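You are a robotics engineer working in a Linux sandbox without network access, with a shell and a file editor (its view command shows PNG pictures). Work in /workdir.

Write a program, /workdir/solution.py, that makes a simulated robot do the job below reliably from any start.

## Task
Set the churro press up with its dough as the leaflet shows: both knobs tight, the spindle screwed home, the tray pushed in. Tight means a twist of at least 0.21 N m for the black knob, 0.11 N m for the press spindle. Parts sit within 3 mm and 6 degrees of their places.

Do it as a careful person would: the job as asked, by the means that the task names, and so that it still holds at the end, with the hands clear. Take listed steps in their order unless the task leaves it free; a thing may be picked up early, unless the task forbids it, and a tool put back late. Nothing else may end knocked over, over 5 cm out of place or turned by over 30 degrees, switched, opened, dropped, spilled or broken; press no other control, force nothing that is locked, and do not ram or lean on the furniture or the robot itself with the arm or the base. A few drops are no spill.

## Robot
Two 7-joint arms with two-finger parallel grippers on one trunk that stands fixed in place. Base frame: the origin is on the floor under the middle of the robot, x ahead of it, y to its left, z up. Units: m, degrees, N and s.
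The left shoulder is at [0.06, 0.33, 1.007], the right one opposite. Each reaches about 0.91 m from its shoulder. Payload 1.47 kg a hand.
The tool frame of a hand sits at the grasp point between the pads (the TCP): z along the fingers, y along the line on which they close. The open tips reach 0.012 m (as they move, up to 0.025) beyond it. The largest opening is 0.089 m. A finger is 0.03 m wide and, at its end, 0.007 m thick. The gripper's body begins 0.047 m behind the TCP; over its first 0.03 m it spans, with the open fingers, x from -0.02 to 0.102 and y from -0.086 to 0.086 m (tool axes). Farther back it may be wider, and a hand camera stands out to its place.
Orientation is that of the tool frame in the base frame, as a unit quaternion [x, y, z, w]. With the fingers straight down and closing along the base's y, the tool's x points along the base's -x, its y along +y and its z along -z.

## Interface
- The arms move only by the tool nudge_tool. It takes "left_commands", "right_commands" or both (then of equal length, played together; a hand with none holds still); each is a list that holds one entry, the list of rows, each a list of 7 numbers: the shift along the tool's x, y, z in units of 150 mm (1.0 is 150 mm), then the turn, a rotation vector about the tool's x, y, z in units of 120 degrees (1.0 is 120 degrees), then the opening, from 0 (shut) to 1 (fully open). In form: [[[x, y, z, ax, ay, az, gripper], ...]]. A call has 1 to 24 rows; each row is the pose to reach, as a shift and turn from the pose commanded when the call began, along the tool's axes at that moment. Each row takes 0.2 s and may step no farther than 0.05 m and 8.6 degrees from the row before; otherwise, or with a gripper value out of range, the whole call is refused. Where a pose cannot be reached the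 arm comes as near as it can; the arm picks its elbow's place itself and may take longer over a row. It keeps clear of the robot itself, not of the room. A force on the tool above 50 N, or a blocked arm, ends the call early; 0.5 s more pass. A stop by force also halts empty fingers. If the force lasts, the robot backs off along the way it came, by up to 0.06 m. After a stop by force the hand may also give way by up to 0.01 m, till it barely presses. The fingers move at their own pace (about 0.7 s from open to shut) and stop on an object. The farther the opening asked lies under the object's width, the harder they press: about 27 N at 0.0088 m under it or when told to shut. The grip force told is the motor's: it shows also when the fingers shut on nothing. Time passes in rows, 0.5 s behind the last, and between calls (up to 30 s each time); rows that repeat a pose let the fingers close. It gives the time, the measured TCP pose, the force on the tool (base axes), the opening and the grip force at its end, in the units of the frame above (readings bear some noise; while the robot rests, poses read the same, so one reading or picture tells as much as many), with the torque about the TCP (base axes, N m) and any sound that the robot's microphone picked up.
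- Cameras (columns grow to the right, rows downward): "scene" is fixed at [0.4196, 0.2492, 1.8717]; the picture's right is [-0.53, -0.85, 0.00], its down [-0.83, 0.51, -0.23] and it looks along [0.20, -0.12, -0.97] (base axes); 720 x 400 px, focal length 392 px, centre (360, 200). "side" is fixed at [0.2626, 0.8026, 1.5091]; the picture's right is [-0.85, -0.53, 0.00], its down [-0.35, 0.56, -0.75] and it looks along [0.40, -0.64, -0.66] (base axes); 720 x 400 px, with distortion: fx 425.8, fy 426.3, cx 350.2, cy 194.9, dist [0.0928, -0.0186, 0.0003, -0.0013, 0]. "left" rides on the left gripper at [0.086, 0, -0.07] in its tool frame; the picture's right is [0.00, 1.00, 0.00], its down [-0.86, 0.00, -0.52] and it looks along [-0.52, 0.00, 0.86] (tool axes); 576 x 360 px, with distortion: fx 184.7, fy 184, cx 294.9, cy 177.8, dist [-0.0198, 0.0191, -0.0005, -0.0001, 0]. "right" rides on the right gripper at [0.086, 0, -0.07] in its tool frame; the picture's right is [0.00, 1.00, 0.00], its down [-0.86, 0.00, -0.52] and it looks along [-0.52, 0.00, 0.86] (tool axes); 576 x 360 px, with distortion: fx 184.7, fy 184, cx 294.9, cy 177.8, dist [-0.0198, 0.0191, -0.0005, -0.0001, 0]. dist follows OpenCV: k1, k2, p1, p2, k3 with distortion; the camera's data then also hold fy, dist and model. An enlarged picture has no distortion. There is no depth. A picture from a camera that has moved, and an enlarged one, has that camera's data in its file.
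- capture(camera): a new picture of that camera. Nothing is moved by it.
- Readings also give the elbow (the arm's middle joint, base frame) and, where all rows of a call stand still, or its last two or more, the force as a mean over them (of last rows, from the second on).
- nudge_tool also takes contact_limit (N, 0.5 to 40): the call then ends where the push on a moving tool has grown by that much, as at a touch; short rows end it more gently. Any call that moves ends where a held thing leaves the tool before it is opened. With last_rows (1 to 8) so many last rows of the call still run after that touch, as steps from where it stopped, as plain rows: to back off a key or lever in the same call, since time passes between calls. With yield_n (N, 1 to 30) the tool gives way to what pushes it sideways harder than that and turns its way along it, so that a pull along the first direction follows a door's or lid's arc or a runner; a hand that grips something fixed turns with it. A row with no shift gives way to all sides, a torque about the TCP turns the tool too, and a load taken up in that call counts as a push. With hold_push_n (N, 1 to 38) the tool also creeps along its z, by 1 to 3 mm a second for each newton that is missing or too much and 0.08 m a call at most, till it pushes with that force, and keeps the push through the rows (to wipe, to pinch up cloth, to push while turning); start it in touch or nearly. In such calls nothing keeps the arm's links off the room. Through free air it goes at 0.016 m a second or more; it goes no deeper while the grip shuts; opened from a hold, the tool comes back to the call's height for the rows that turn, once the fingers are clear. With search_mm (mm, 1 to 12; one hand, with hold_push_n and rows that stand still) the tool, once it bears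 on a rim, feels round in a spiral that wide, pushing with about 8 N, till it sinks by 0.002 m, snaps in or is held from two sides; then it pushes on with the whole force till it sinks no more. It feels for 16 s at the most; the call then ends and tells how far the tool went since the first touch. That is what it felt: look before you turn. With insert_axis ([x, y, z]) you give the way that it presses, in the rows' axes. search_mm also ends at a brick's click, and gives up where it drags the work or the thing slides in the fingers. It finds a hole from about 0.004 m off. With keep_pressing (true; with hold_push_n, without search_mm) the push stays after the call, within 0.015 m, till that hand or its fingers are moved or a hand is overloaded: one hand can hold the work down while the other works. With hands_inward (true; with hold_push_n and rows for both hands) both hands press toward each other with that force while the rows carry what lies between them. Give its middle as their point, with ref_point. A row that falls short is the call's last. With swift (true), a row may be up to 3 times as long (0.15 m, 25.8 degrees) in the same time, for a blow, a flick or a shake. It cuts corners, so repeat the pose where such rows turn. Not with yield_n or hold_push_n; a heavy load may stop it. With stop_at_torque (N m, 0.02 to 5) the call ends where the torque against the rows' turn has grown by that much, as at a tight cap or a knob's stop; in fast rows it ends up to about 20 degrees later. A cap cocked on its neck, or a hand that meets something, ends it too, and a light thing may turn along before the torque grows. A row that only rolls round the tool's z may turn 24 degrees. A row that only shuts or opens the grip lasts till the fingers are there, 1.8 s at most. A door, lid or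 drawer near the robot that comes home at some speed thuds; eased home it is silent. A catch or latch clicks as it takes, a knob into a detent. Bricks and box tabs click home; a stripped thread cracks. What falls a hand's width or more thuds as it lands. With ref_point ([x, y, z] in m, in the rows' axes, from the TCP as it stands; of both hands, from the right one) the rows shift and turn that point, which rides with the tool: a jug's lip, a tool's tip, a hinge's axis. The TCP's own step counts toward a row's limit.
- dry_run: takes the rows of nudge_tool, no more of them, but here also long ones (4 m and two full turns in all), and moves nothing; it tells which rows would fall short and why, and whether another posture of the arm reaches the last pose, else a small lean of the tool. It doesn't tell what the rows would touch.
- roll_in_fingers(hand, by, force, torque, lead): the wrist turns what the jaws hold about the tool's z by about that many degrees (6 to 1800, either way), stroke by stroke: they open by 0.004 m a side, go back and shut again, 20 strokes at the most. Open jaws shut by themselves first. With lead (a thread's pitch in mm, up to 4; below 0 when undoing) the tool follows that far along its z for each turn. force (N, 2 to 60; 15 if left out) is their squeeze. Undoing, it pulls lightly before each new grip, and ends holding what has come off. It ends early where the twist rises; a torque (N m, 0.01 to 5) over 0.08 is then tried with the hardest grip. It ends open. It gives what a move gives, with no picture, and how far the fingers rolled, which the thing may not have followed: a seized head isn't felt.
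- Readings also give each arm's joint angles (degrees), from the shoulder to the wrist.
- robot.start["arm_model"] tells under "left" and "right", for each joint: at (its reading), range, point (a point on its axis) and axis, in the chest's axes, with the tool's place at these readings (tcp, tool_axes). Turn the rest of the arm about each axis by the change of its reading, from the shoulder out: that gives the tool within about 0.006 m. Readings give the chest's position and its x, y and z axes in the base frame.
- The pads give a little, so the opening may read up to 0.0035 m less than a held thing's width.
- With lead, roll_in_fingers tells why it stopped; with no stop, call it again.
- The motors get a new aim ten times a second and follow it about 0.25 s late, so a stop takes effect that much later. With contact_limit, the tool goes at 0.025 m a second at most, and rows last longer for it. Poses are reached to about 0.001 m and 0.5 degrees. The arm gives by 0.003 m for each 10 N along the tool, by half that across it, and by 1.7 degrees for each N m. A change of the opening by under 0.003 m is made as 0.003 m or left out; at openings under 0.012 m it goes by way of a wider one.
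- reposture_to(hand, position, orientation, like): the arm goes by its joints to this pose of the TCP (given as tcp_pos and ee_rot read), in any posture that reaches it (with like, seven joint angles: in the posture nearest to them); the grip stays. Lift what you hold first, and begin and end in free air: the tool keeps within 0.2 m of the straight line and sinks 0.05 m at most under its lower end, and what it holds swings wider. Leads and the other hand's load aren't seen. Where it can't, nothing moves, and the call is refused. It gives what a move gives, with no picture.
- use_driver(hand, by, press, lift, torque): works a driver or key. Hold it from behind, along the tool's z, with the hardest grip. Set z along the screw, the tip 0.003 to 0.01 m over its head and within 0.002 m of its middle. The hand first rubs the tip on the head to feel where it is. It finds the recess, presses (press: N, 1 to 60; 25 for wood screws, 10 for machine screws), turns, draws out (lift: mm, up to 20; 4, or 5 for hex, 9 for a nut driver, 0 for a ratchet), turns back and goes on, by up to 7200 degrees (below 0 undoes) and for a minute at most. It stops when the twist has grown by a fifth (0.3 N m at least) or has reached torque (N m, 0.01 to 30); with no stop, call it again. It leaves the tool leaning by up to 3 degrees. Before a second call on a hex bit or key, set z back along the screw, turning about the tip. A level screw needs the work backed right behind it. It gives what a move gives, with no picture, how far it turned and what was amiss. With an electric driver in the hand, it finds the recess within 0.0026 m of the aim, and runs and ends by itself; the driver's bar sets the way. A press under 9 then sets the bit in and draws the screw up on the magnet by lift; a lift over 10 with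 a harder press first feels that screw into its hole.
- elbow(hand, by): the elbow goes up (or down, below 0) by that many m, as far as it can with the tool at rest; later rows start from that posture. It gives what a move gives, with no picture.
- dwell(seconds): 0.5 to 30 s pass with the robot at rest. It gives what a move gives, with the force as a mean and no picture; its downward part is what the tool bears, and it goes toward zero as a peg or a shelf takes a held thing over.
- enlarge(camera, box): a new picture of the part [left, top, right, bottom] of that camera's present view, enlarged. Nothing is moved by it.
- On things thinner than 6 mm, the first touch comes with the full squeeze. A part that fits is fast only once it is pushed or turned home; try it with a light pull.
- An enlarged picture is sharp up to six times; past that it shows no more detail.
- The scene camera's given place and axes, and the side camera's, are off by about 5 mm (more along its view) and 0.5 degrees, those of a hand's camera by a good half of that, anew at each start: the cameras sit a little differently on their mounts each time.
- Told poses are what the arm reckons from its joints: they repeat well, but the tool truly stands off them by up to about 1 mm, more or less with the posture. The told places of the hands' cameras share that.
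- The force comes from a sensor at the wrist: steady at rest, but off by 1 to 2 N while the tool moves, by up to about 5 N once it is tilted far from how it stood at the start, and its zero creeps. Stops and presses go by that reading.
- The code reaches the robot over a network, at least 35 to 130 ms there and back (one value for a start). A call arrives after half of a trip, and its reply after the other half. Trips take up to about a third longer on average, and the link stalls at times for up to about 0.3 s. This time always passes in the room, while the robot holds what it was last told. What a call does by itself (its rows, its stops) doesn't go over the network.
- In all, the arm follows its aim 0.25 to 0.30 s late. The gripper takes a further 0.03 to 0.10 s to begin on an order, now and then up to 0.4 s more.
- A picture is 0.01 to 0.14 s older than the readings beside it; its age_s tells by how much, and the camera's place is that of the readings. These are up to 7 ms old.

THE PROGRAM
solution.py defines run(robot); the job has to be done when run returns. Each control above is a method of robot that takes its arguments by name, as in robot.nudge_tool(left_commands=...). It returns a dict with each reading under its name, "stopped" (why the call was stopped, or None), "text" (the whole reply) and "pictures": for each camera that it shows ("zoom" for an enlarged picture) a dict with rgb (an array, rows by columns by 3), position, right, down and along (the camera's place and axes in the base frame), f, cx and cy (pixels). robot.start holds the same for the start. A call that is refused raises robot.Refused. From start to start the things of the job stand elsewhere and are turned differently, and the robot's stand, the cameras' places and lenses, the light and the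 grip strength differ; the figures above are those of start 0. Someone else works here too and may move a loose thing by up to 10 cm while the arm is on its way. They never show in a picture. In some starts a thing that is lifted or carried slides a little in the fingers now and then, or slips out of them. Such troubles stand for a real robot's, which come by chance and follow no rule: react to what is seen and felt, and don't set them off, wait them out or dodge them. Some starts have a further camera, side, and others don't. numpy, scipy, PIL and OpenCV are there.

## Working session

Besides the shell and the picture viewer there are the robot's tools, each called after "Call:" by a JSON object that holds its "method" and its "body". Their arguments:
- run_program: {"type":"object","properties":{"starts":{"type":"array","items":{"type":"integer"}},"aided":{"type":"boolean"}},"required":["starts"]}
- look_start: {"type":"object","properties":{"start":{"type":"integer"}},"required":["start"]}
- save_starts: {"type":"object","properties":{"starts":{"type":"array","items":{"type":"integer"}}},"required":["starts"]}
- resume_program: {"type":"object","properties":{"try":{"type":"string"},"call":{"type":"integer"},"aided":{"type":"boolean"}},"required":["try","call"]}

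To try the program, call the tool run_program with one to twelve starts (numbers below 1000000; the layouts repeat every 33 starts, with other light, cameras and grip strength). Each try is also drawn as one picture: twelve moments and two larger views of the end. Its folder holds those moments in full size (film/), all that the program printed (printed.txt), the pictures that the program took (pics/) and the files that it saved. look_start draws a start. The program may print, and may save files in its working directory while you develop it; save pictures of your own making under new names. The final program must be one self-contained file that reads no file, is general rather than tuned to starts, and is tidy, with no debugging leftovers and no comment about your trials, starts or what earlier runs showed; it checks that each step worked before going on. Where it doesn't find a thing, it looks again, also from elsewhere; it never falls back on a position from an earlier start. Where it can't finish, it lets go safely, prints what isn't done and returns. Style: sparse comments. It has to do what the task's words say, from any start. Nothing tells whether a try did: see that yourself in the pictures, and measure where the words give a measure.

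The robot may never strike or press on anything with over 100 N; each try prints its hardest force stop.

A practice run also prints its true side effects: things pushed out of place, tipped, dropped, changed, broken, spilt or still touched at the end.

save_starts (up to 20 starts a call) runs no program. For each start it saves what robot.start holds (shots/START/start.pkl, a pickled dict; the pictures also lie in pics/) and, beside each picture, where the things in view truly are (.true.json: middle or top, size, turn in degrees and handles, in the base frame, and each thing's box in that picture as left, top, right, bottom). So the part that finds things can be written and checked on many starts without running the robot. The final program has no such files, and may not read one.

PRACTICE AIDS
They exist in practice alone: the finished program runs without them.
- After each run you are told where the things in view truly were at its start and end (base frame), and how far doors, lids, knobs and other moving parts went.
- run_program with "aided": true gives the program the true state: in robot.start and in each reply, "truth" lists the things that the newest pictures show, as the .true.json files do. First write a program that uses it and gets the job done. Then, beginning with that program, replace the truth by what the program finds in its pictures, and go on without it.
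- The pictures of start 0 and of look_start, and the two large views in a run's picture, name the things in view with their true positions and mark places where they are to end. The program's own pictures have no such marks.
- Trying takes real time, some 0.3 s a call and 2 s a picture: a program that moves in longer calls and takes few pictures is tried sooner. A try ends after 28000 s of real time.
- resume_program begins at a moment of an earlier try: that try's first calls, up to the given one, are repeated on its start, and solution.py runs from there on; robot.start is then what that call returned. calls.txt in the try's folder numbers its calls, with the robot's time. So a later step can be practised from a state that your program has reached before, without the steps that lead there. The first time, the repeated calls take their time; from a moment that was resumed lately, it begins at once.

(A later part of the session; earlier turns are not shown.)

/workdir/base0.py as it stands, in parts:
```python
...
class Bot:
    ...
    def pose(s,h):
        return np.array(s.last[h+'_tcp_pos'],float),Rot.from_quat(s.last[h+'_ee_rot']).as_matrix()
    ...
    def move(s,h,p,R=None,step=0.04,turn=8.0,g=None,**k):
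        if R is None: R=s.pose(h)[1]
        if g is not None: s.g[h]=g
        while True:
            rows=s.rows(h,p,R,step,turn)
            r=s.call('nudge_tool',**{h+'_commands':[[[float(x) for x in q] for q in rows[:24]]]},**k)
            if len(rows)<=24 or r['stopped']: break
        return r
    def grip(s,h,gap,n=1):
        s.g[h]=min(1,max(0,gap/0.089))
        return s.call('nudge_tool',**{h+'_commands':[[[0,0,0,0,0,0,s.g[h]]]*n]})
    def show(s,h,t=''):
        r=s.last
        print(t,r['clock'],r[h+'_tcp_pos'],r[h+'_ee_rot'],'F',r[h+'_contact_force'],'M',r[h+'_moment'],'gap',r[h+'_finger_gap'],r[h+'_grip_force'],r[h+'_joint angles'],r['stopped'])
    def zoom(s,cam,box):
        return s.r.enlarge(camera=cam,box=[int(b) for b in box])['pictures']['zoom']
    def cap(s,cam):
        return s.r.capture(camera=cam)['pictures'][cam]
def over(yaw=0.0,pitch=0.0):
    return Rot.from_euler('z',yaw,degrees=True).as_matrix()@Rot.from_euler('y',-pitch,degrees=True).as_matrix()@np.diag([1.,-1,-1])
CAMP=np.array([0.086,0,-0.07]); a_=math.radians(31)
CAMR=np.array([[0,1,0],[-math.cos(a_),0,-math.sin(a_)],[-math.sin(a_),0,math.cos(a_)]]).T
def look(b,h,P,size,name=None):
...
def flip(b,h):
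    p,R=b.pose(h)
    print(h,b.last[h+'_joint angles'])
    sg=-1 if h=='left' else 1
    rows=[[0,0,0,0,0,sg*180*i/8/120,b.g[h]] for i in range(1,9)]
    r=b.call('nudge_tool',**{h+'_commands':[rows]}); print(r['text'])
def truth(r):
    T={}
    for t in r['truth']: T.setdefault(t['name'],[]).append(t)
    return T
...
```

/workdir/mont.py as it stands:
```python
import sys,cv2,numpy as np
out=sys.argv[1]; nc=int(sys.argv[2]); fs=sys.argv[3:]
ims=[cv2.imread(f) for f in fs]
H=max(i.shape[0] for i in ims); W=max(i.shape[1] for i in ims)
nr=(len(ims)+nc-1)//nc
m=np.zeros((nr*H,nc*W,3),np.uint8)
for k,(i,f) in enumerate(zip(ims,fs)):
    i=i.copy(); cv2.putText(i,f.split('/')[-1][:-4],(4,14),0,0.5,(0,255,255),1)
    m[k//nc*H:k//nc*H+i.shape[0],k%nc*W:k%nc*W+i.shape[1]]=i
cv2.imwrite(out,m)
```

Call:
{"method": "run_program", "body": {"starts": [0], "aided": true}}

```text
start 0: the program ran to its end; ended at 51 s after 46 calls; force stops 0; side effects: none; picture: runs/005_start0/film.png
truly, at the start (base frame, m): press stand middle [0.705, 0.122, 0.84], turned -89.0 degrees; star die middle [0.681, 0.407, 0.771], turned -95.0 degrees; barrel seal middle [0.686, 0.546, 0.742], turned -106.0 degrees; press barrel middle [0.558, 0.255, 0.79], turned -105.0 degrees; chilled dough middle [0.648, -0.345, 0.773], turned -51.0 degrees; press piston middle [0.549, 0.428, 0.755], turned -65.0 degrees; press yoke middle [0.819, -0.208, 0.753], turned -113.0 degrees; catch tray middle [0.659, -0.055, 0.75], turned -79.0 degrees; black knob middle [0.576, -0.218, 0.751], turned -83.0 degrees; black knob middle [0.644, -0.191, 0.751], turned -83.0 degrees; press spindle middle [0.673, 0.307, 0.796], turned -95.0 degrees; dough dish middle [0.648, -0.345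, 0.743], turned -51.0 degrees
truly, at the end (base frame, m): press stand middle [0.705, 0.122, 0.84], turned -89.0 degrees; star die middle [0.681, 0.407, 0.771], turned -95.0 degrees; barrel seal middle [0.686, 0.546, 0.742], turned -106.0 degrees; press barrel middle [0.558, 0.255, 0.79], turned -105.0 degrees; chilled dough middle [0.648, -0.345, 0.773], turned -51.0 degrees; press piston middle [0.549, 0.428, 0.755], turned -65.0 degrees; press yoke middle [0.819, -0.208, 0.753], turned -113.0 degrees; catch tray middle [0.659, -0.055, 0.75], turned -79.0 degrees; black knob middle [0.576, -0.218, 0.751], turned -83.0 degrees; black knob middle [0.644, -0.191, 0.751], turned -83.0 degrees; press spindle middle [0.673, 0.307, 0.796], turned -95.0 degrees; parts block middle [0.677, 0.357, 0.755], turned -95.0 degrees; dough dish middle [0.648, -0.345, 0.743], turned -51.0 degrees
 0.8563] [0.963, 0.0, 0.268, -0.001] F [0.6, 0.1, 0.4] M [-0.03, 0.1, 0.0] gap 0.0887 0.1 [43.5, 0.0, -48.8, 147.7, 62.4, 2.9, -66.9] None
 10.4 [0.6487, 0.547, 0.8565] [0.964, 0.001, 0.267, -0.001] F [0.3, 0.4, 0.4] M [-0.06, 0.07, -0.02] gap 0.0887 0.1 [20.7, 33.9, -46.6, 110.6, 72.9, 32.2, -74.4] None
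 12.2 [0.6431, 0.4064, 0.8956] [0.963, 0.001, 0.268, -0.002] F [0.5, 0.4, 0.6] M [-0.06, 0.11, -0.03] gap 0.0887 0.1 [46.1, 22.8, -53.9, 122.0, 59.0, 21.3, -52.1] None
 14.5 [0.6349, 0.3088, 0.9062] [0.963, 0.001, 0.268, -0.001] F [0.4, 0.6, 0.0] M [-0.09, 0.04, -0.05] gap 0.0887 0.0 [65.2, 21.7, -61.6, 125.8, 49.9, 17.6, -34.0] None
 16.3 [0.52, 0.2542, 0.9049] [0.963, -0.002, 0.269, 0.002] F [0.1, -0.1, 0.1] M [-0.01, 0.03, 0.0] gap 0.0887 0.1 [124.0, 22.3, -106.7, 147.8, 52.0, 13.4, -26.9] None
 18.3 [0.538, -0.2175, 0.846] [0.963, 0.001, 0.268, 0.0] F [-0.1, 0.1, -0.3] M [-0.01, -0.04, 0.01] gap 0.0887 0.0 [45.6, 7.2, -38.2, 143.5, -53.5, 0.1, 62.1] None
 20.0 [0.6104, -0.345, 0.8658] [0.964, -0.002, 0.266, -0.001] F [-0.4, -0.3, -0.7] M [0.01, -0.1, 0.0] gap 0.0887 0.0 [-10.8, 11.3, 8.5, 136.0, -4.1, 1.9, 1.4] None
 21.9 [0.7814, -0.2082, 0.8469] [0.963, 0.002, 0.268, 0.001] F [0.3, 0.3, 0.4] M [-0.05, 0.04, -0.03] gap 0.0887 0.1 [13.0, 41.7, -3.7, 90.0, -10.4, 18.1, 19.7] None
 24.7 [0.6219, -0.0546, 0.8652] [0.964, -0.002, 0.265, -0.002] F [-0.2, 0.2, -0.3] M [-0.02, -0.05, 0.0] gap 0.0887 0.0 [47.3, 24.5, -21.2, 115.1, -22.9, 15.8, 50.8] None
 32.2 [0.6889, 0.1332, 1.006] [0.957, -0.124, 0.262, 0.032] F [0.6, 0.6, 0.4] M [-0.08, 0.07, -0.05] gap 0.0887 0.0 [71.1, 30.0, -63.1, 100.3, 40.5, 38.6, -22.2] None
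 38.8 [0.4311, 0.3087, 0.9407] [0.764, 0.0, 0.646, -0.001] F [0.7, 0.6, 0.2] M [-0.02, 0.05, -0.07] gap 0.0887 0.0 [148.6, 102.9, -59.0, 175.5, 176.1, 33.8, -54.2] None
 40.1 [0.431, 0.3082, 0.9404] [0.764, 0.001, 0.645, -0.002] F [0.6, 1.0, 0.3] M [-0.04, 0.06, -0.13] gap 0.0887 0.0 [148.6, 102.8, -59.2, 175.5, 175.9, 33.8, -54.2] None
 41.9 [0.465, 0.219, 0.8749] [0.767, -0.001, 0.641, -0.003] F [0.6, 0.9, 0.7] M [-0.03, 0.1, -0.12] gap 0.0887 0.0 [144.8, 107.3, -57.8, 155.3, 172.3, 19.6, -47.6] None
 47.7 [0.4722, -0.2705, 0.8637] [0.767, -0.001, 0.642, 0.002] F [0.3, 0.2, -0.5] M [-0.01, -0.07, -0.03] gap 0.0887 0.0 [49.0, -1.7, -32.6, 169.7, -162.3, 69.0, 175.5] None
 51.1 [0.5031, -0.0807, 0.8019] [0.767, -0.002, 0.642, 0.004] F [0.8, 0.2, -0.5] M [-0.01, -0.05, -0.02] gap 0.0887 0.0 [160.7, -55.6, -121.4, 146.6, -155.4, 102.5, 140.8] None
```

```bash
cd /workdir; ls runs/005_start0 runs/005_start0/*/ | head -100; head -60 runs/005_start0/printed.txt; python3 mont.py pics/a.png 3 $(ls runs/005_start0/pics/*zoom.png | head -10); python3 mont.py pics/b.png 3 $(ls runs/005_start0/pics/*zoom.png | tail -n +11)
```

```text
runs/005_start0:
barrel_side.pkl
barrel_top.pkl
calls.txt
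die_side.pkl
die_top.pkl
dough_side.pkl
dough_top.pkl
film
film.png
knob_side.pkl
knob_top.pkl
pics
piston_side.pkl
piston_top.pkl
printed.txt
seal_side.pkl
seal_top.pkl
solution.py
spindle_side.pkl
spindle_top.pkl
stand_side.pkl
stand_top.pkl
tray_side.pkl
tray_top.pkl
yoke_side.pkl
yoke_top.pkl

runs/005_start0/film/:
00_0s.png
01_6s.png
02_12s.png
03_12s.png
04_18s.png
05_25s.png
06_31s.png
07_38s.png
08_43s.png
09_43s.png
10_51s.png
11_51s.png

runs/005_start0/pics/:
000_left.json
000_left.png
000_right.json
000_right.png
000_scene.json
000_scene.png
000_side.json
000_side.png
006_zoom.json
006_zoom.png
008_zoom.json
008_zoom.png
011_zoom.json
011_zoom.png
013_zoom.json
013_zoom.png
015_zoom.json
015_zoom.png
018_zoom.json
018_zoom.png
020_zoom.json
020_zoom.png
022_zoom.json
022_zoom.png
025_zoom.json
025_zoom.png
030_zoom.json
030_zoom.png
031_left.json
031_left.png
036_zoom.json
036_zoom.png
037_zoom.json
037_zoom.png
038_zoom.json
038_zoom.png
040_zoom.json
040_zoom.png
041_zoom.json
041_zoom.png
043_zoom.json
043_zoom.png
044_left.json
044_left.png
049_zoom.json
049_zoom.png
050_zoom.json
050_zoom.png
051_zoom.json
051_zoom.png
054_zoom.json
054_zoom.png
left [36.2, -23.1, -14.8, 116.3, -5.8, 86.2, -157.1]
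clock: 2.4
left_tcp_pos: [0.4052, 0.2235, 1.1033]
left_ee_rot: [1.0, 0.0, -0.002, 0.001]
left_contact_force: [0.2, 0.1, 0.2]
left_moment: [-0.01, 0.03, -0.01]
left_finger_gap: 0.0887
left_grip_force: 0.0
left_joint angles: [5.5, -22.4, 9.0, 116.3, 3.5, 86.1, 13.6]
left_elbow: [-0.0041, 0.3279, 1.2981]
right_tcp_pos: [0.4391, -0.146, 1.0221]
right_ee_rot: [0.0, 1.0, 0.0, 0.0]
right_contact_force: [-0.2, -0.2, -0.1]
right_moment: [0.03, -0.04, 0.0]
right_finger_gap: 0.0887
right_grip_force: 0.1
right_joint angles: [83.3, -18.3, -50.7, 119.1, -14.7, 73.3, -141.5]
right_elbow: [0.093, -0.395, 1.2958]
left joints allow a turn about the tool's z of: [200.0, -230.0]
chest position: [-0.0001, 0.0001, 1.0071]
chest axes: [[1.0, 0.0, 0.0], [0.0, 1.0, 0.0], [0.0, 0.0, 1.0]]
right [83.3, -18.3, -50.7, 119.1, -14.7, 73.3, -141.5]
clock: 4.7
left_tcp_pos: [0.4053, 0.2234, 1.1032]
left_ee_rot: [1.0, 0.0, -0.002, 0.001]
left_contact_force: [0.3, 0.1, 0.3]
left_moment: [-0.02, 0.03, 0.0]
left_finger_gap: 0.0887
left_grip_force: 0.0
left_joint angles: [5.6, -22.4, 9.0, 116.2, 3.5, 86.1, 13.6]
left_elbow: [-0.0041, 0.3279, 1.2981]
right_tcp_pos: [0.4391, -0.1458, 1.0213]
right_ee_rot: [1.0, -0.002, 0.0, 0.001]
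right_contact_force: [0.0, 0.4, -0.4]
right_moment: [-0.07, 0.0, 0.01]
right_finger_gap: 0.0887
right_grip_force: 0.0
right_joint angles: [57.8, -12.6, -29.0, 119.5, -6.4, 71.7, 31.6]
right_elbow: [0.0711, -0.3599, 1.3029]
right joints allow a turn about the tool's z of: [140.0, -250.0]
chest position: [-0.0, 0.0001, 1.0071]
chest axes: [[1.0, 0.0, -0.0001], [0.0, 1.0, 0.0], [0.0001, 0.0, 1.0]]
 8.5 [0.5126, 0.4286, 0.8563] [0.963, 0.0, 0.268, -0.001] F [0.6, 0.1, 0.4] M [-0.03, 0.1, 0.0] gap 0.0887 0.1 [43.5, 0.0, -48.8, 147.7, 62.4, 2.9, -66.9] None
 10.4 [0.6487, 0.547, 0.8565] [0.964, 0.001, 0.267, -0.001] F [0.3, 0.4, 0.4] M [-0.06, 0.07, -0.02] gap 0.0887 0.1 [20.7, 33.9, -46.6, 110.6, 72.9, 32.2, -74.4] None
 12.2 [0.6431, 0.4064, 0.8956] [0.963, 0.001, 0.268, -0.002] F [0.5, 0.4, 0.6] M [-0.06, 0.11, -0.03] gap 0.0887 0.1 [46.1, 22.8, -53.9, 122.0, 59.0, 21.3, -52.1] None
 14.5 [0.6349, 0.3088, 0.9062] [0.963, 0.001, 0.268, -0.001] F [0.4, 0.6, 0.0] M [-0.09, 0.04, -0.05] gap 0.0887 0.0 [65.2, 21.7, -61.6, 125.8, 49.9, 17.6, -34.0] None
 16.3 [0.52, 0.2542, 0.9049] [0.963, -0.002, 0.269, 0.002] F [0.1, -0.1, 0.1] M [-0.01, 0.03, 0.0] gap 0.0887 0.1 [124.0, 22.3, -106.7, 147.8, 52.0, 13.4, -26.9] None
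 18.3 [0.538, -0.2175, 0.846] [0.963, 0.001, 0.268, 0.0] F [-0.1, 0.1, -0.3] M [-0.01, -0.04, 0.01] gap 0.0887 0.0 [45.6, 7.2, -38.2, 143.5, -53.5, 0.1, 62.1] None
 20.0 [0.6104, -0.345, 0.8658] [0.964, -0.002, 0.266, -0.001] F [-0.4, -0.3, -0.7] M [0.01, -0.1, 0.0] gap 0.0887 0.0 [-10.8, 11.3, 8.5, 136.0, -4.1, 1.9, 1.4] None
 21.9 [0.7814, -0.2082, 0.8469] [0.963, 0.002, 0.268, 0.001] F [0.3, 0.3, 0.4] M [-0.05, 0.04, -0.03] gap 0.0887 0.1 [13.0, 41.7, -3.7, 90.0, -10.4, 18.1, 19.7] None
 24.7 [0.6219, -0.0546, 0.8652] [0.964, -0.002, 0.265, -0.002] F [-0.2, 0.2, -0.3] M [-0.02, -0.05, 0.0] gap 0.0887 0.0 [47.3, 24.5, -21.2, 115.1, -22.9, 15.8, 50.8] None
 32.2 [0.6889, 0.1332, 1.006] [0.957, -0.124, 0.262, 0.032] F [0.6, 0.6, 0.4] M [-0.08, 0.07, -0.05] gap 0.0887 0.0 [71.1, 30.0, -63.1, 100.3, 40.5, 38.6, -22.2] None
 38.8 [0.4311, 0.3087, 0.9407] [0.764, 0.0, 0.646, -0.001] F [0.7, 0.6, 0.2] M [-0.02, 0.05, -0.07] gap 0.0887 0.0 [148.6, 102.9, -59.0, 175.5, 176.1, 33.8, -54.2] None
 40.1 [0.431, 0.3082, 0.9404] [0.764, 0.001, 0.645, -0.002] F [0.6, 1.0, 0.3] M [-0.04, 0.06, -0.13] gap 0.0887 0.0 [148.6, 102.8, -59.2, 175.5, 175.9, 33.8, -54.2] None
 41.9 [0.465, 0.219, 0.8749] [0.767, -0.001, 0.641, -0.003] F [0.6, 0.9, 0.7] M [-0.03, 0.1, -0.12] gap 0.0887 0.0 [144.8, 107.3, -57.8, 155.3, 172.3, 19.6, -47.6] None
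 47.7 [0.4722, -0.2705, 0.8637] [0.767, -0.001, 0.642, 0.002] F [0.3, 0.2, -0.5] M [-0.01, -0.07, -0.03] gap 0.0887 0.0 [49.0, -1.7, -32.6, 169.7, -162.3, 69.0, 175.5] None
 51.1 [0.5031, -0.0807, 0.8019] [0.767, -0.002, 0.642, 0.004] F [0.8, 0.2, -0.5] M [-0.01, -0.05, -0.02] gap 0.0887 0.0 [160.7, -55.6, -121.4, 146.6, -155.4, 102.5, 140.8] None
```

View /workdir/pics/a.png

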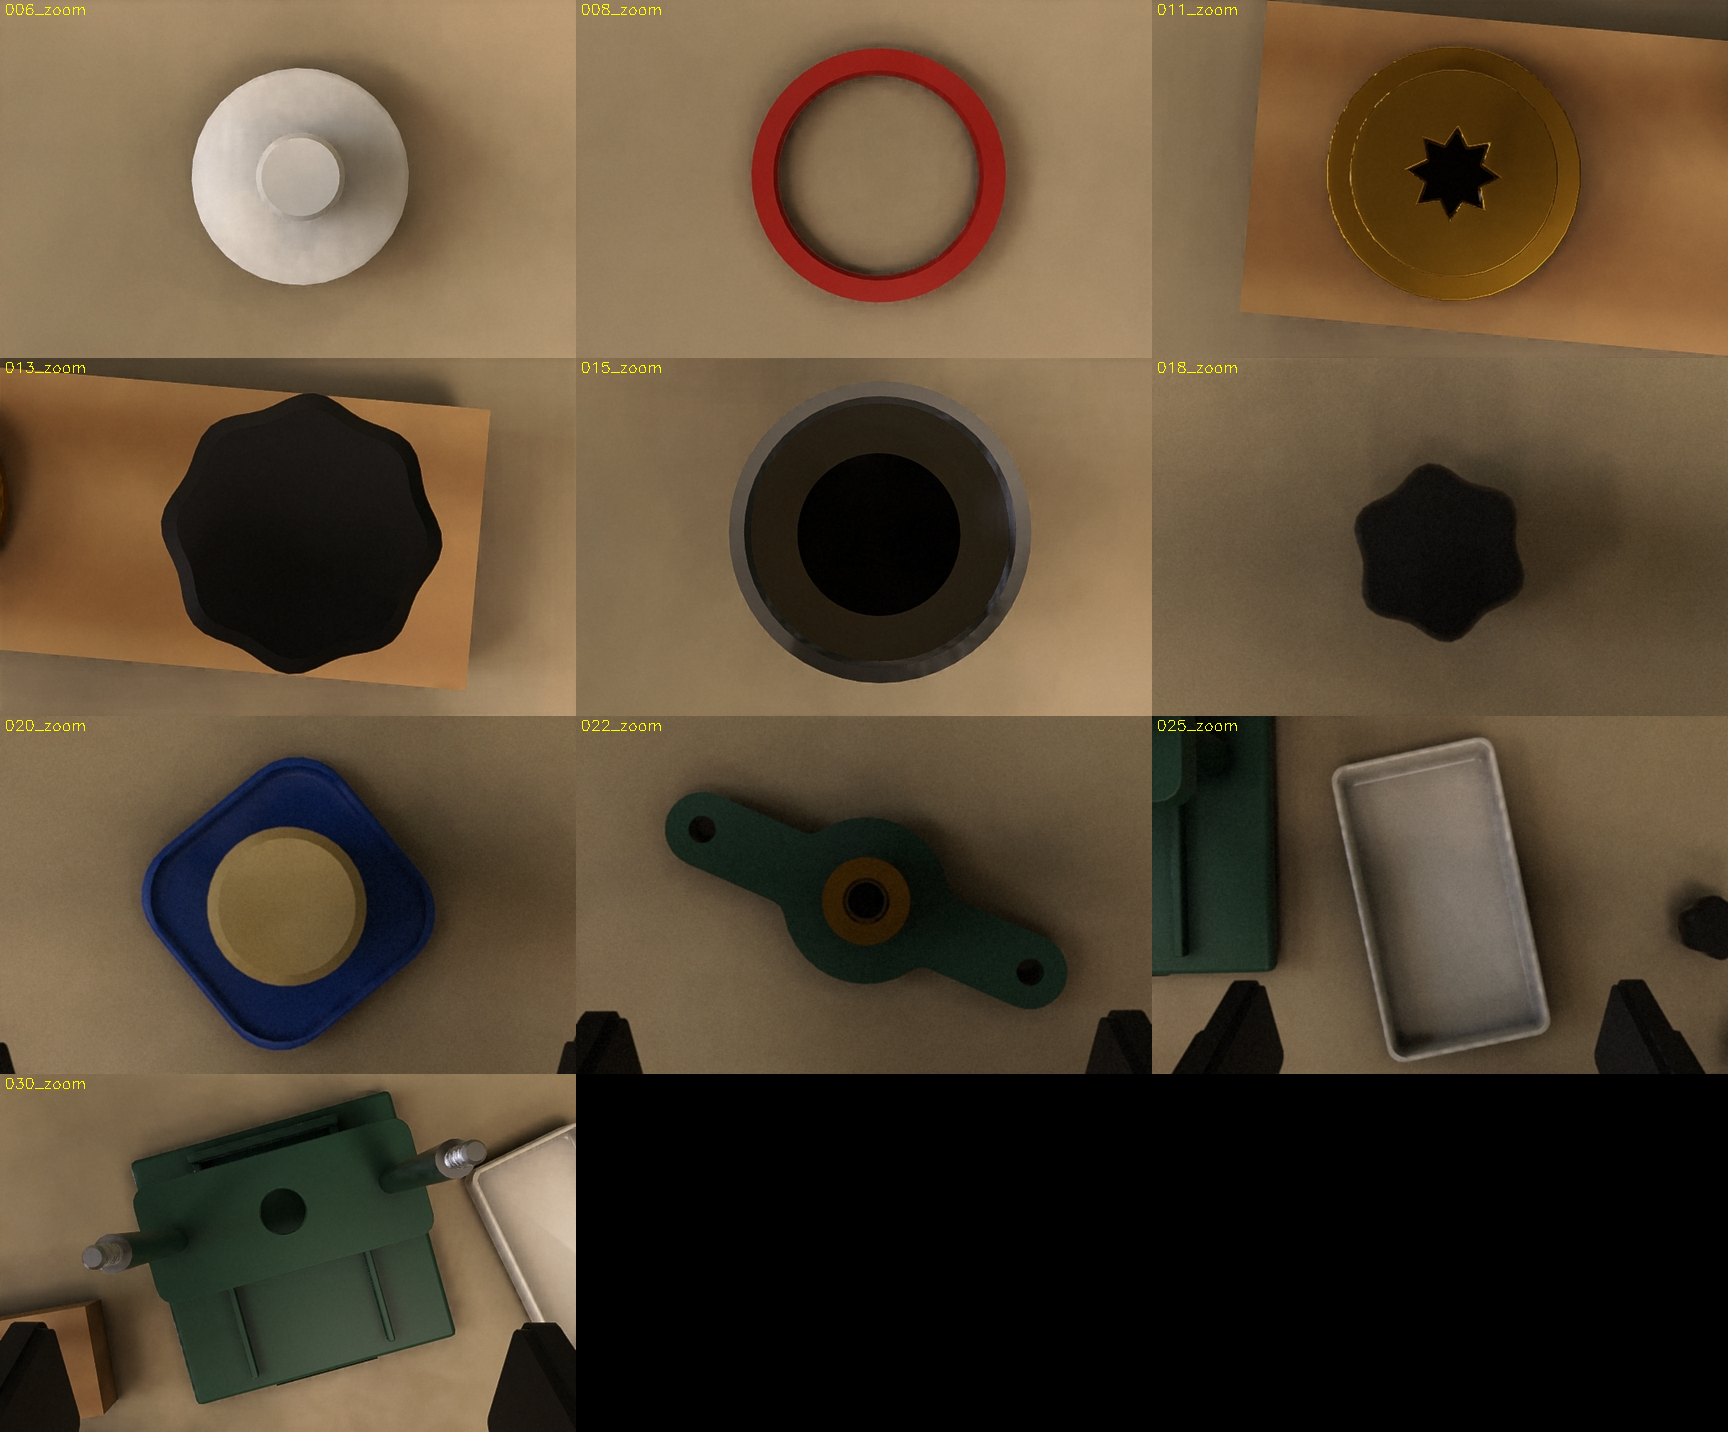

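View /workdir/pics/b.png

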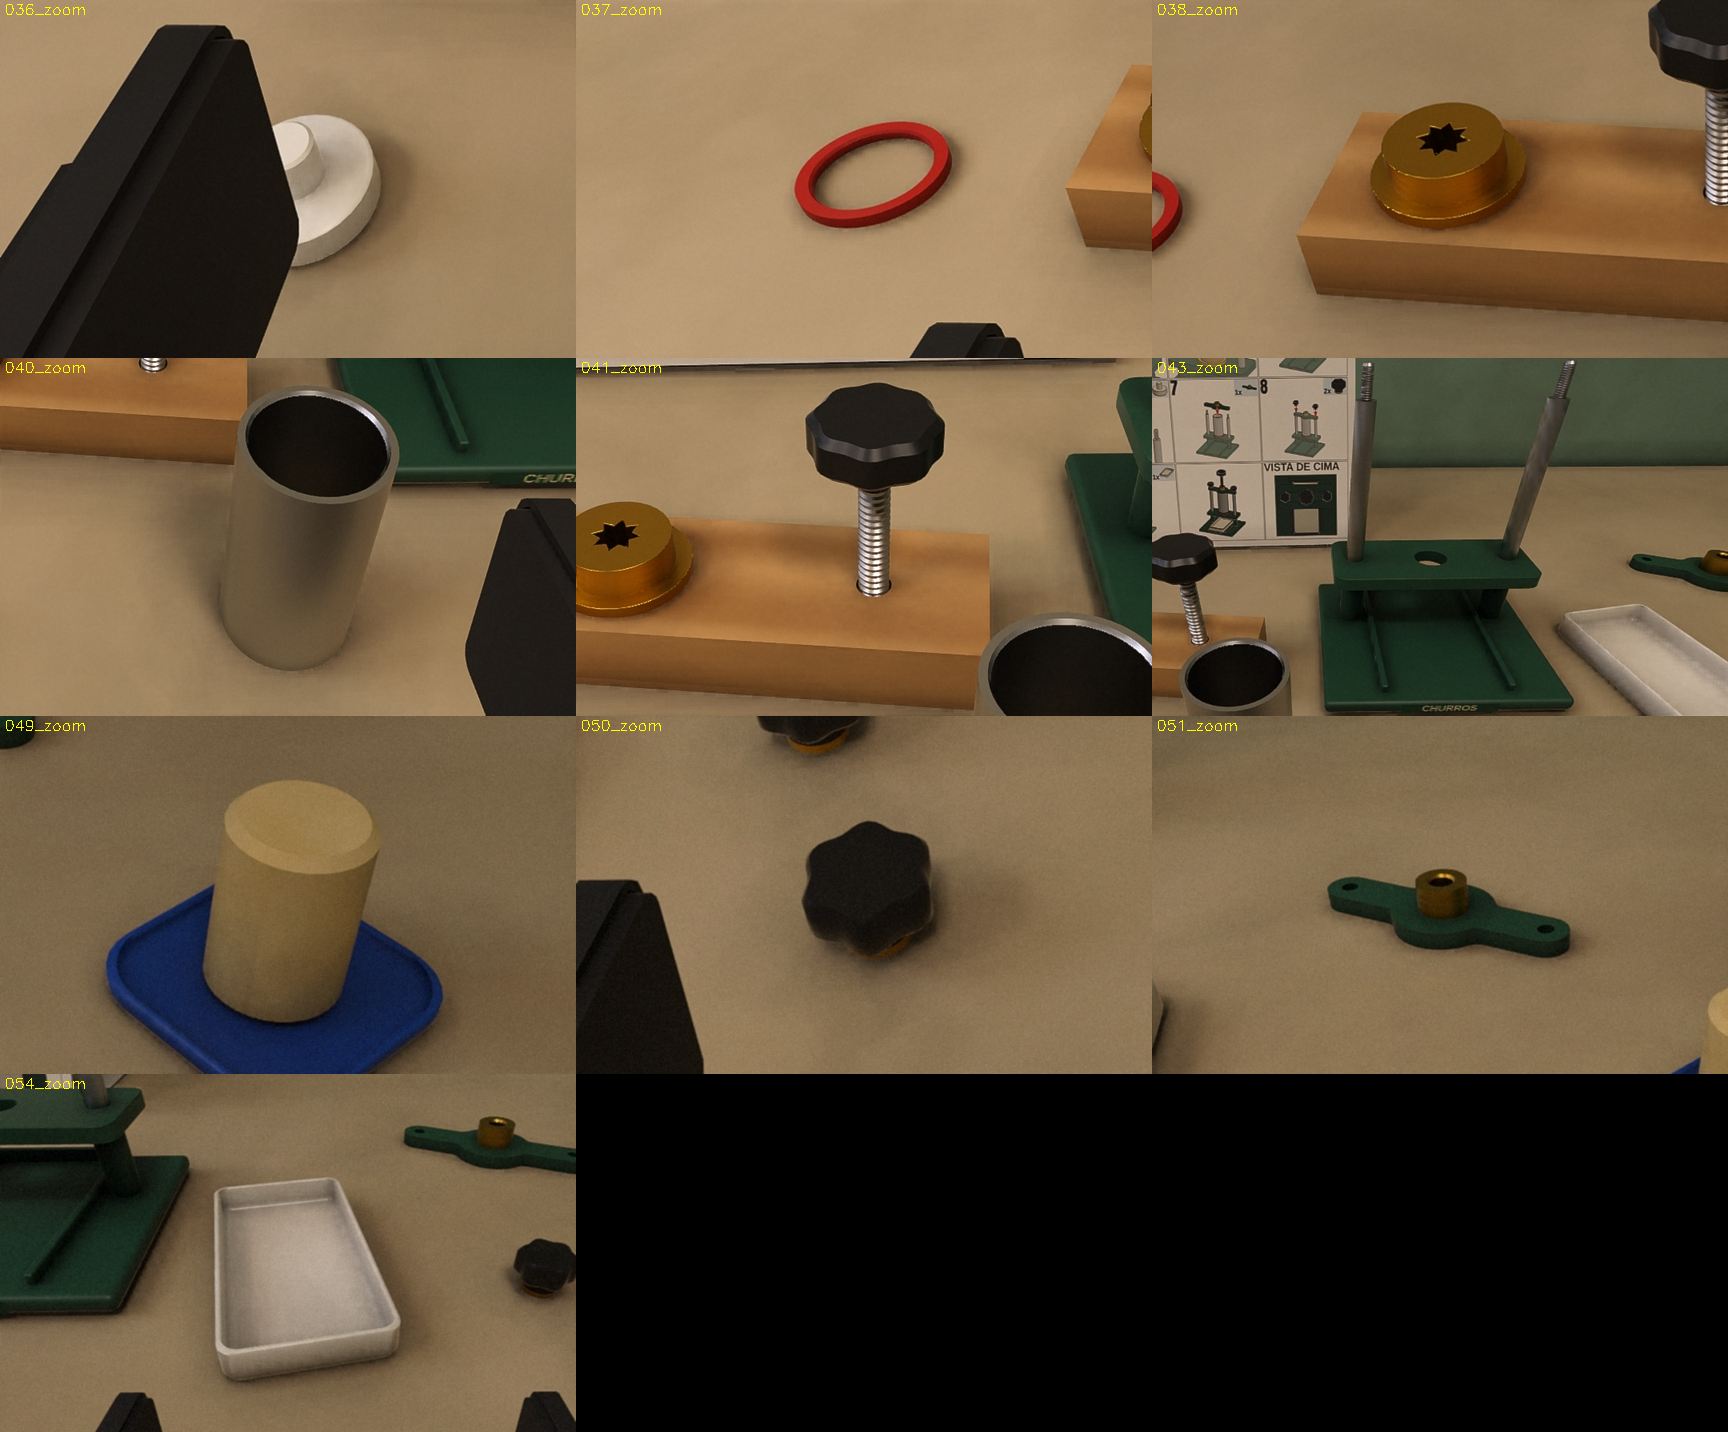

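```bash
cd /workdir; cat base0.py > solution.py; cat >> solution.py <<'E'
def aim(b,h,P,d,yaw,pitch):
    R=over(yaw,pitch); al=(R@CAMR)[:,2]
    for i in range(2):
        r=b.move(h,np.array(P)-d*al-R@CAMP,R)
    b.show(h)
def run(robot):
    b=Bot(robot); T=truth(robot.start)
    flip(b,'left'); flip(b,'right')
    C=lambda n,i=0: np.array(T[n][i]['centre'])
    c=C('press stand'); A=c+[0.02,0,-0.04]
    b.move('left',[0.55,0.25,1.07],over(0,31))
    k=0
    for yaw,pitch,d in [(0,31,0.31),(-50,31,0.31),(25,40,0.31),(-20,60,0.31),(-70,60,0.31),(-20,75,0.3)]:
        aim(b,'left',A,d,yaw,pitch)
        look(b,'left',c+[0,0,-0.05],0.22,f's{k}_all')
        look(b,'left',A+[0,0.06,0.12],0.05,f's{k}_l')
        look(b,'left',A+[0,-0.06,0.12],0.05,f's{k}_r')
        look(b,'left',A,0.09,f's{k}_m')
        look(b,'left',A+[-0.07,0,-0.05],0.11,f's{k}_f')
        k+=1
    b.move('left',[0.55,0.3,1.05],over(0,45))
    b.move('left',[0.5,0.3,0.95],over(0,45))
    def sz(cam,P,size,name):
        k=robot.start['pictures'][cam]; q=np.array([k['right'],k['down'],k['along']])@(np.array(P)-k['position'])
        u=k['cx']+k['f']*q[0]/q[2]; v=k['cy']+k['f']*q[1]/q[2]; hh=k['f']*size/2/q[2]
        pickle.dump(b.zoom(cam,[max(0,u-1.8*hh),max(0,v-hh),min(720,u+1.8*hh),min(400,v+hh)]),open(name+'.pkl','wb'))
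    for yaw,pitch,g in [(58-90,90,0.089),(58-90,90,0.04),(58,45,0.04),(58,45,0.089)]:
        b.move('left',[0.6,0.3,1.1],over(yaw,pitch),g=g/0.089); b.grip('left',g); b.show('left')
        p,R=b.pose('left')
        sz('side',p+R@[0.02,0,-0.07],0.26,f'g{k}_side'); sz('scene',p+R@[0.02,0,-0.07],0.26,f'g{k}_scene'); b.cap('left')
        pickle.dump((p,R),open(f'g{k}_pose.pkl','wb'))
        k+=1
E
```

```text
(no output)
```

Call:
{"method": "run_program", "body": {"starts": [0], "aided": true}}

```text
start 0: the program ran to its end; ended at 47 s after 67 calls; force stops 0; side effects: none; picture: runs/006_start0/film.png
truly, at the start (base frame, m): press stand middle [0.705, 0.122, 0.84], turned -89.0 degrees; star die middle [0.681, 0.407, 0.771], turned -95.0 degrees; barrel seal middle [0.686, 0.546, 0.742], turned -106.0 degrees; press barrel middle [0.558, 0.255, 0.79], turned -105.0 degrees; chilled dough middle [0.648, -0.345, 0.773], turned -51.0 degrees; press piston middle [0.549, 0.428, 0.755], turned -65.0 degrees; press yoke middle [0.819, -0.208, 0.753], turned -113.0 degrees; catch tray middle [0.659, -0.055, 0.75], turned -79.0 degrees; black knob middle [0.576, -0.218, 0.751], turned -83.0 degrees; black knob middle [0.644, -0.191, 0.751], turned -83.0 degrees; press spindle middle [0.673, 0.307, 0.796], turned -95.0 degrees; dough dish middle [0.648, -0.345, 0.743], turned -51.0 degrees
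truly, at the end (base frame, m): press stand middle [0.705, 0.122, 0.84], turned -89.0 degrees; star die middle [0.681, 0.407, 0.771], turned -95.0 degrees; barrel seal middle [0.686, 0.546, 0.742], turned -106.0 degrees; press barrel middle [0.558, 0.255, 0.79], turned -105.0 degrees; chilled dough middle [0.648, -0.345, 0.773], turned -51.0 degrees; press piston middle [0.549, 0.428, 0.755], turned -65.0 degrees; press yoke middle [0.819, -0.208, 0.753], turned -113.0 degrees; catch tray middle [0.659, -0.055, 0.75], turned -79.0 degrees; black knob middle [0.576, -0.218, 0.751], turned -83.0 degrees; black knob middle [0.644, -0.191, 0.751], turned -83.0 degrees; press spindle middle [0.673, 0.307, 0.796], turned -95.0 degrees; parts block middle [0.677, 0.357, 0.755], turned -95.0 degrees; dough dish middle [0.648, -0.345, 0.743], turned -51.0 degrees
ght [83.3, -18.3, -50.7, 119.1, -14.7, 73.3, -141.5]
clock: 4.5
left_tcp_pos: [0.4054, 0.2237, 1.1031]
left_ee_rot: [1.0, -0.003, -0.002, 0.001]
left_contact_force: [0.3, 0.3, 0.1]
left_moment: [-0.04, 0.04, 0.0]
left_finger_gap: 0.0887
left_grip_force: 0.1
left_joint angles: [5.6, -22.4, 8.9, 116.3, 3.5, 86.0, 13.3]
left_elbow: [-0.0041, 0.3279, 1.2981]
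right_tcp_pos: [0.4391, -0.1456, 1.0221]
right_ee_rot: [1.0, -0.001, 0.0, 0.0]
right_contact_force: [0.2, -0.1, -0.2]
right_moment: [0.0, 0.02, 0.01]
right_finger_gap: 0.0887
right_grip_force: 0.0
right_joint angles: [58.5, -12.7, -29.6, 119.4, -6.6, 71.8, 31.6]
right_elbow: [0.0721, -0.3599, 1.3029]
right joints allow a turn about the tool's z of: [140.0, -250.0]
chest position: [-0.0001, 0.0001, 1.0071]
chest axes: [[1.0, 0.0, 0.0], [0.0, 1.0, 0.0], [0.0, 0.0, 1.0]]
 8.6 [0.6869, 0.1219, 1.0063] [0.964, 0.001, 0.267, 0.002] F [0.5, 0.5, 0.0] M [-0.08, 0.07, -0.03] gap 0.0887 0.1 [6.3, 17.5, 16.0, 99.9, -25.8, 36.2, 37.8] None
 12.2 [0.7004, 0.1509, 1.0052] [0.873, -0.407, 0.243, 0.114] F [-0.5, 0.3, 0.6] M [0.01, -0.03, 0.03] gap 0.0887 0.0 [-21.8, 24.8, 39.3, 94.7, 5.4, 40.7, -41.9] None
 16.6 [0.6623, 0.0939, 0.9973] [0.917, 0.201, 0.336, -0.077] F [1.2, 0.2, 0.0] M [-0.04, 0.12, 0.03] gap 0.0887 0.1 [25.6, 18.6, 4.8, 98.6, -47.9, 48.0, 83.1] None
 21.6 [0.6001, 0.1666, 0.9617] [0.853, -0.152, 0.491, 0.09] F [-0.1, 0.9, 0.4] M [-0.06, 0.03, -0.08] gap 0.0887 0.1 [69.2, 16.9, -64.7, 142.8, -33.9, -38.3, 34.5] None
 26.7 [0.6785, 0.2473, 0.9615] [0.708, -0.498, 0.409, 0.287] F [-1.8, 0.8, 1.0] M [0.07, -0.09, 0.2] gap 0.0887 0.1 [0.7, 65.1, -38.3, 48.7, -85.4, -89.7, 72.9] None
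 30.4 [0.5726, 0.1773, 0.9146] [0.779, -0.139, 0.602, 0.105] F [-0.1, 1.0, 0.6] M [-0.02, 0.06, -0.1] gap 0.0887 0.0 [34.7, 30.0, -23.2, 148.9, -8.5, -73.6, 11.8] None
 37.2 [0.6007, 0.3003, 1.1002] [0.681, -0.194, 0.678, 0.198] F [-0.5, 0.9, 0.7] M [0.05, 0.08, -0.04] gap 0.0887 0.1 [86.6, -63.0, -88.1, 145.6, -31.5, -26.8, -37.4] None
 39.9 [0.6, 0.2993, 1.0998] [0.678, -0.197, 0.681, 0.195] F [-0.8, 1.2, 0.8] M [0.06, 0.1, -0.05] gap 0.04 0.1 [86.9, -63.2, -88.5, 145.7, -32.0, -27.4, -38.0] None
 44.4 [0.5997, 0.3001, 1.1001] [0.808, 0.447, 0.336, -0.183] F [1.8, 0.3, -0.2] M [-0.02, 0.16, 0.11] gap 0.04 0.1 [35.4, 36.9, -26.3, 56.2, 152.0, -76.9, -102.9] None
 47.0 [0.6007, 0.3003, 1.0997] [0.807, 0.449, 0.333, -0.188] F [2.0, 0.4, -0.2] M [-0.04, 0.17, 0.13] gap 0.0887 0.0 [34.6, 38.1, -26.0, 54.2, 152.2, -78.1, -103.5] None
```

```bash
cd /workdir; cat > pm.py <<'E'
import sys,cv2,pickle,numpy as np
def sheet(out,nc,ims,names=None):
    H=max(i.shape[0] for i in ims); W=max(i.shape[1] for i in ims)
    nr=(len(ims)+nc-1)//nc
    m=np.zeros((nr*H,nc*W,3),np.uint8)
    for k,i in enumerate(ims):
        i=np.ascontiguousarray(i)
        if names: cv2.putText(i,names[k],(4,14),0,0.5,(255,255,0),1)
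        m[k//nc*H:k//nc*H+i.shape[0],k%nc*W:k%nc*W+i.shape[1]]=i
    cv2.imwrite(out,m[...,::-1])
if __name__=='__main__':
    fs=sys.argv[3:]
    sheet(sys.argv[1],int(sys.argv[2]),[pickle.load(open(f,'rb'))['rgb'].copy() for f in fs],[f.split('/')[-1][:-4] for f in fs])
E
d=runs/006_start0; python3 pm.py pics/a.png 3 $d/s{0,3,5}_{all,m,f}.pkl $d/s{0,3,5}_l.pkl; python3 pm.py pics/b.png 2 $d/g{6,7,8,9}_{side,scene}.pkl
```

```text
(no output)
```

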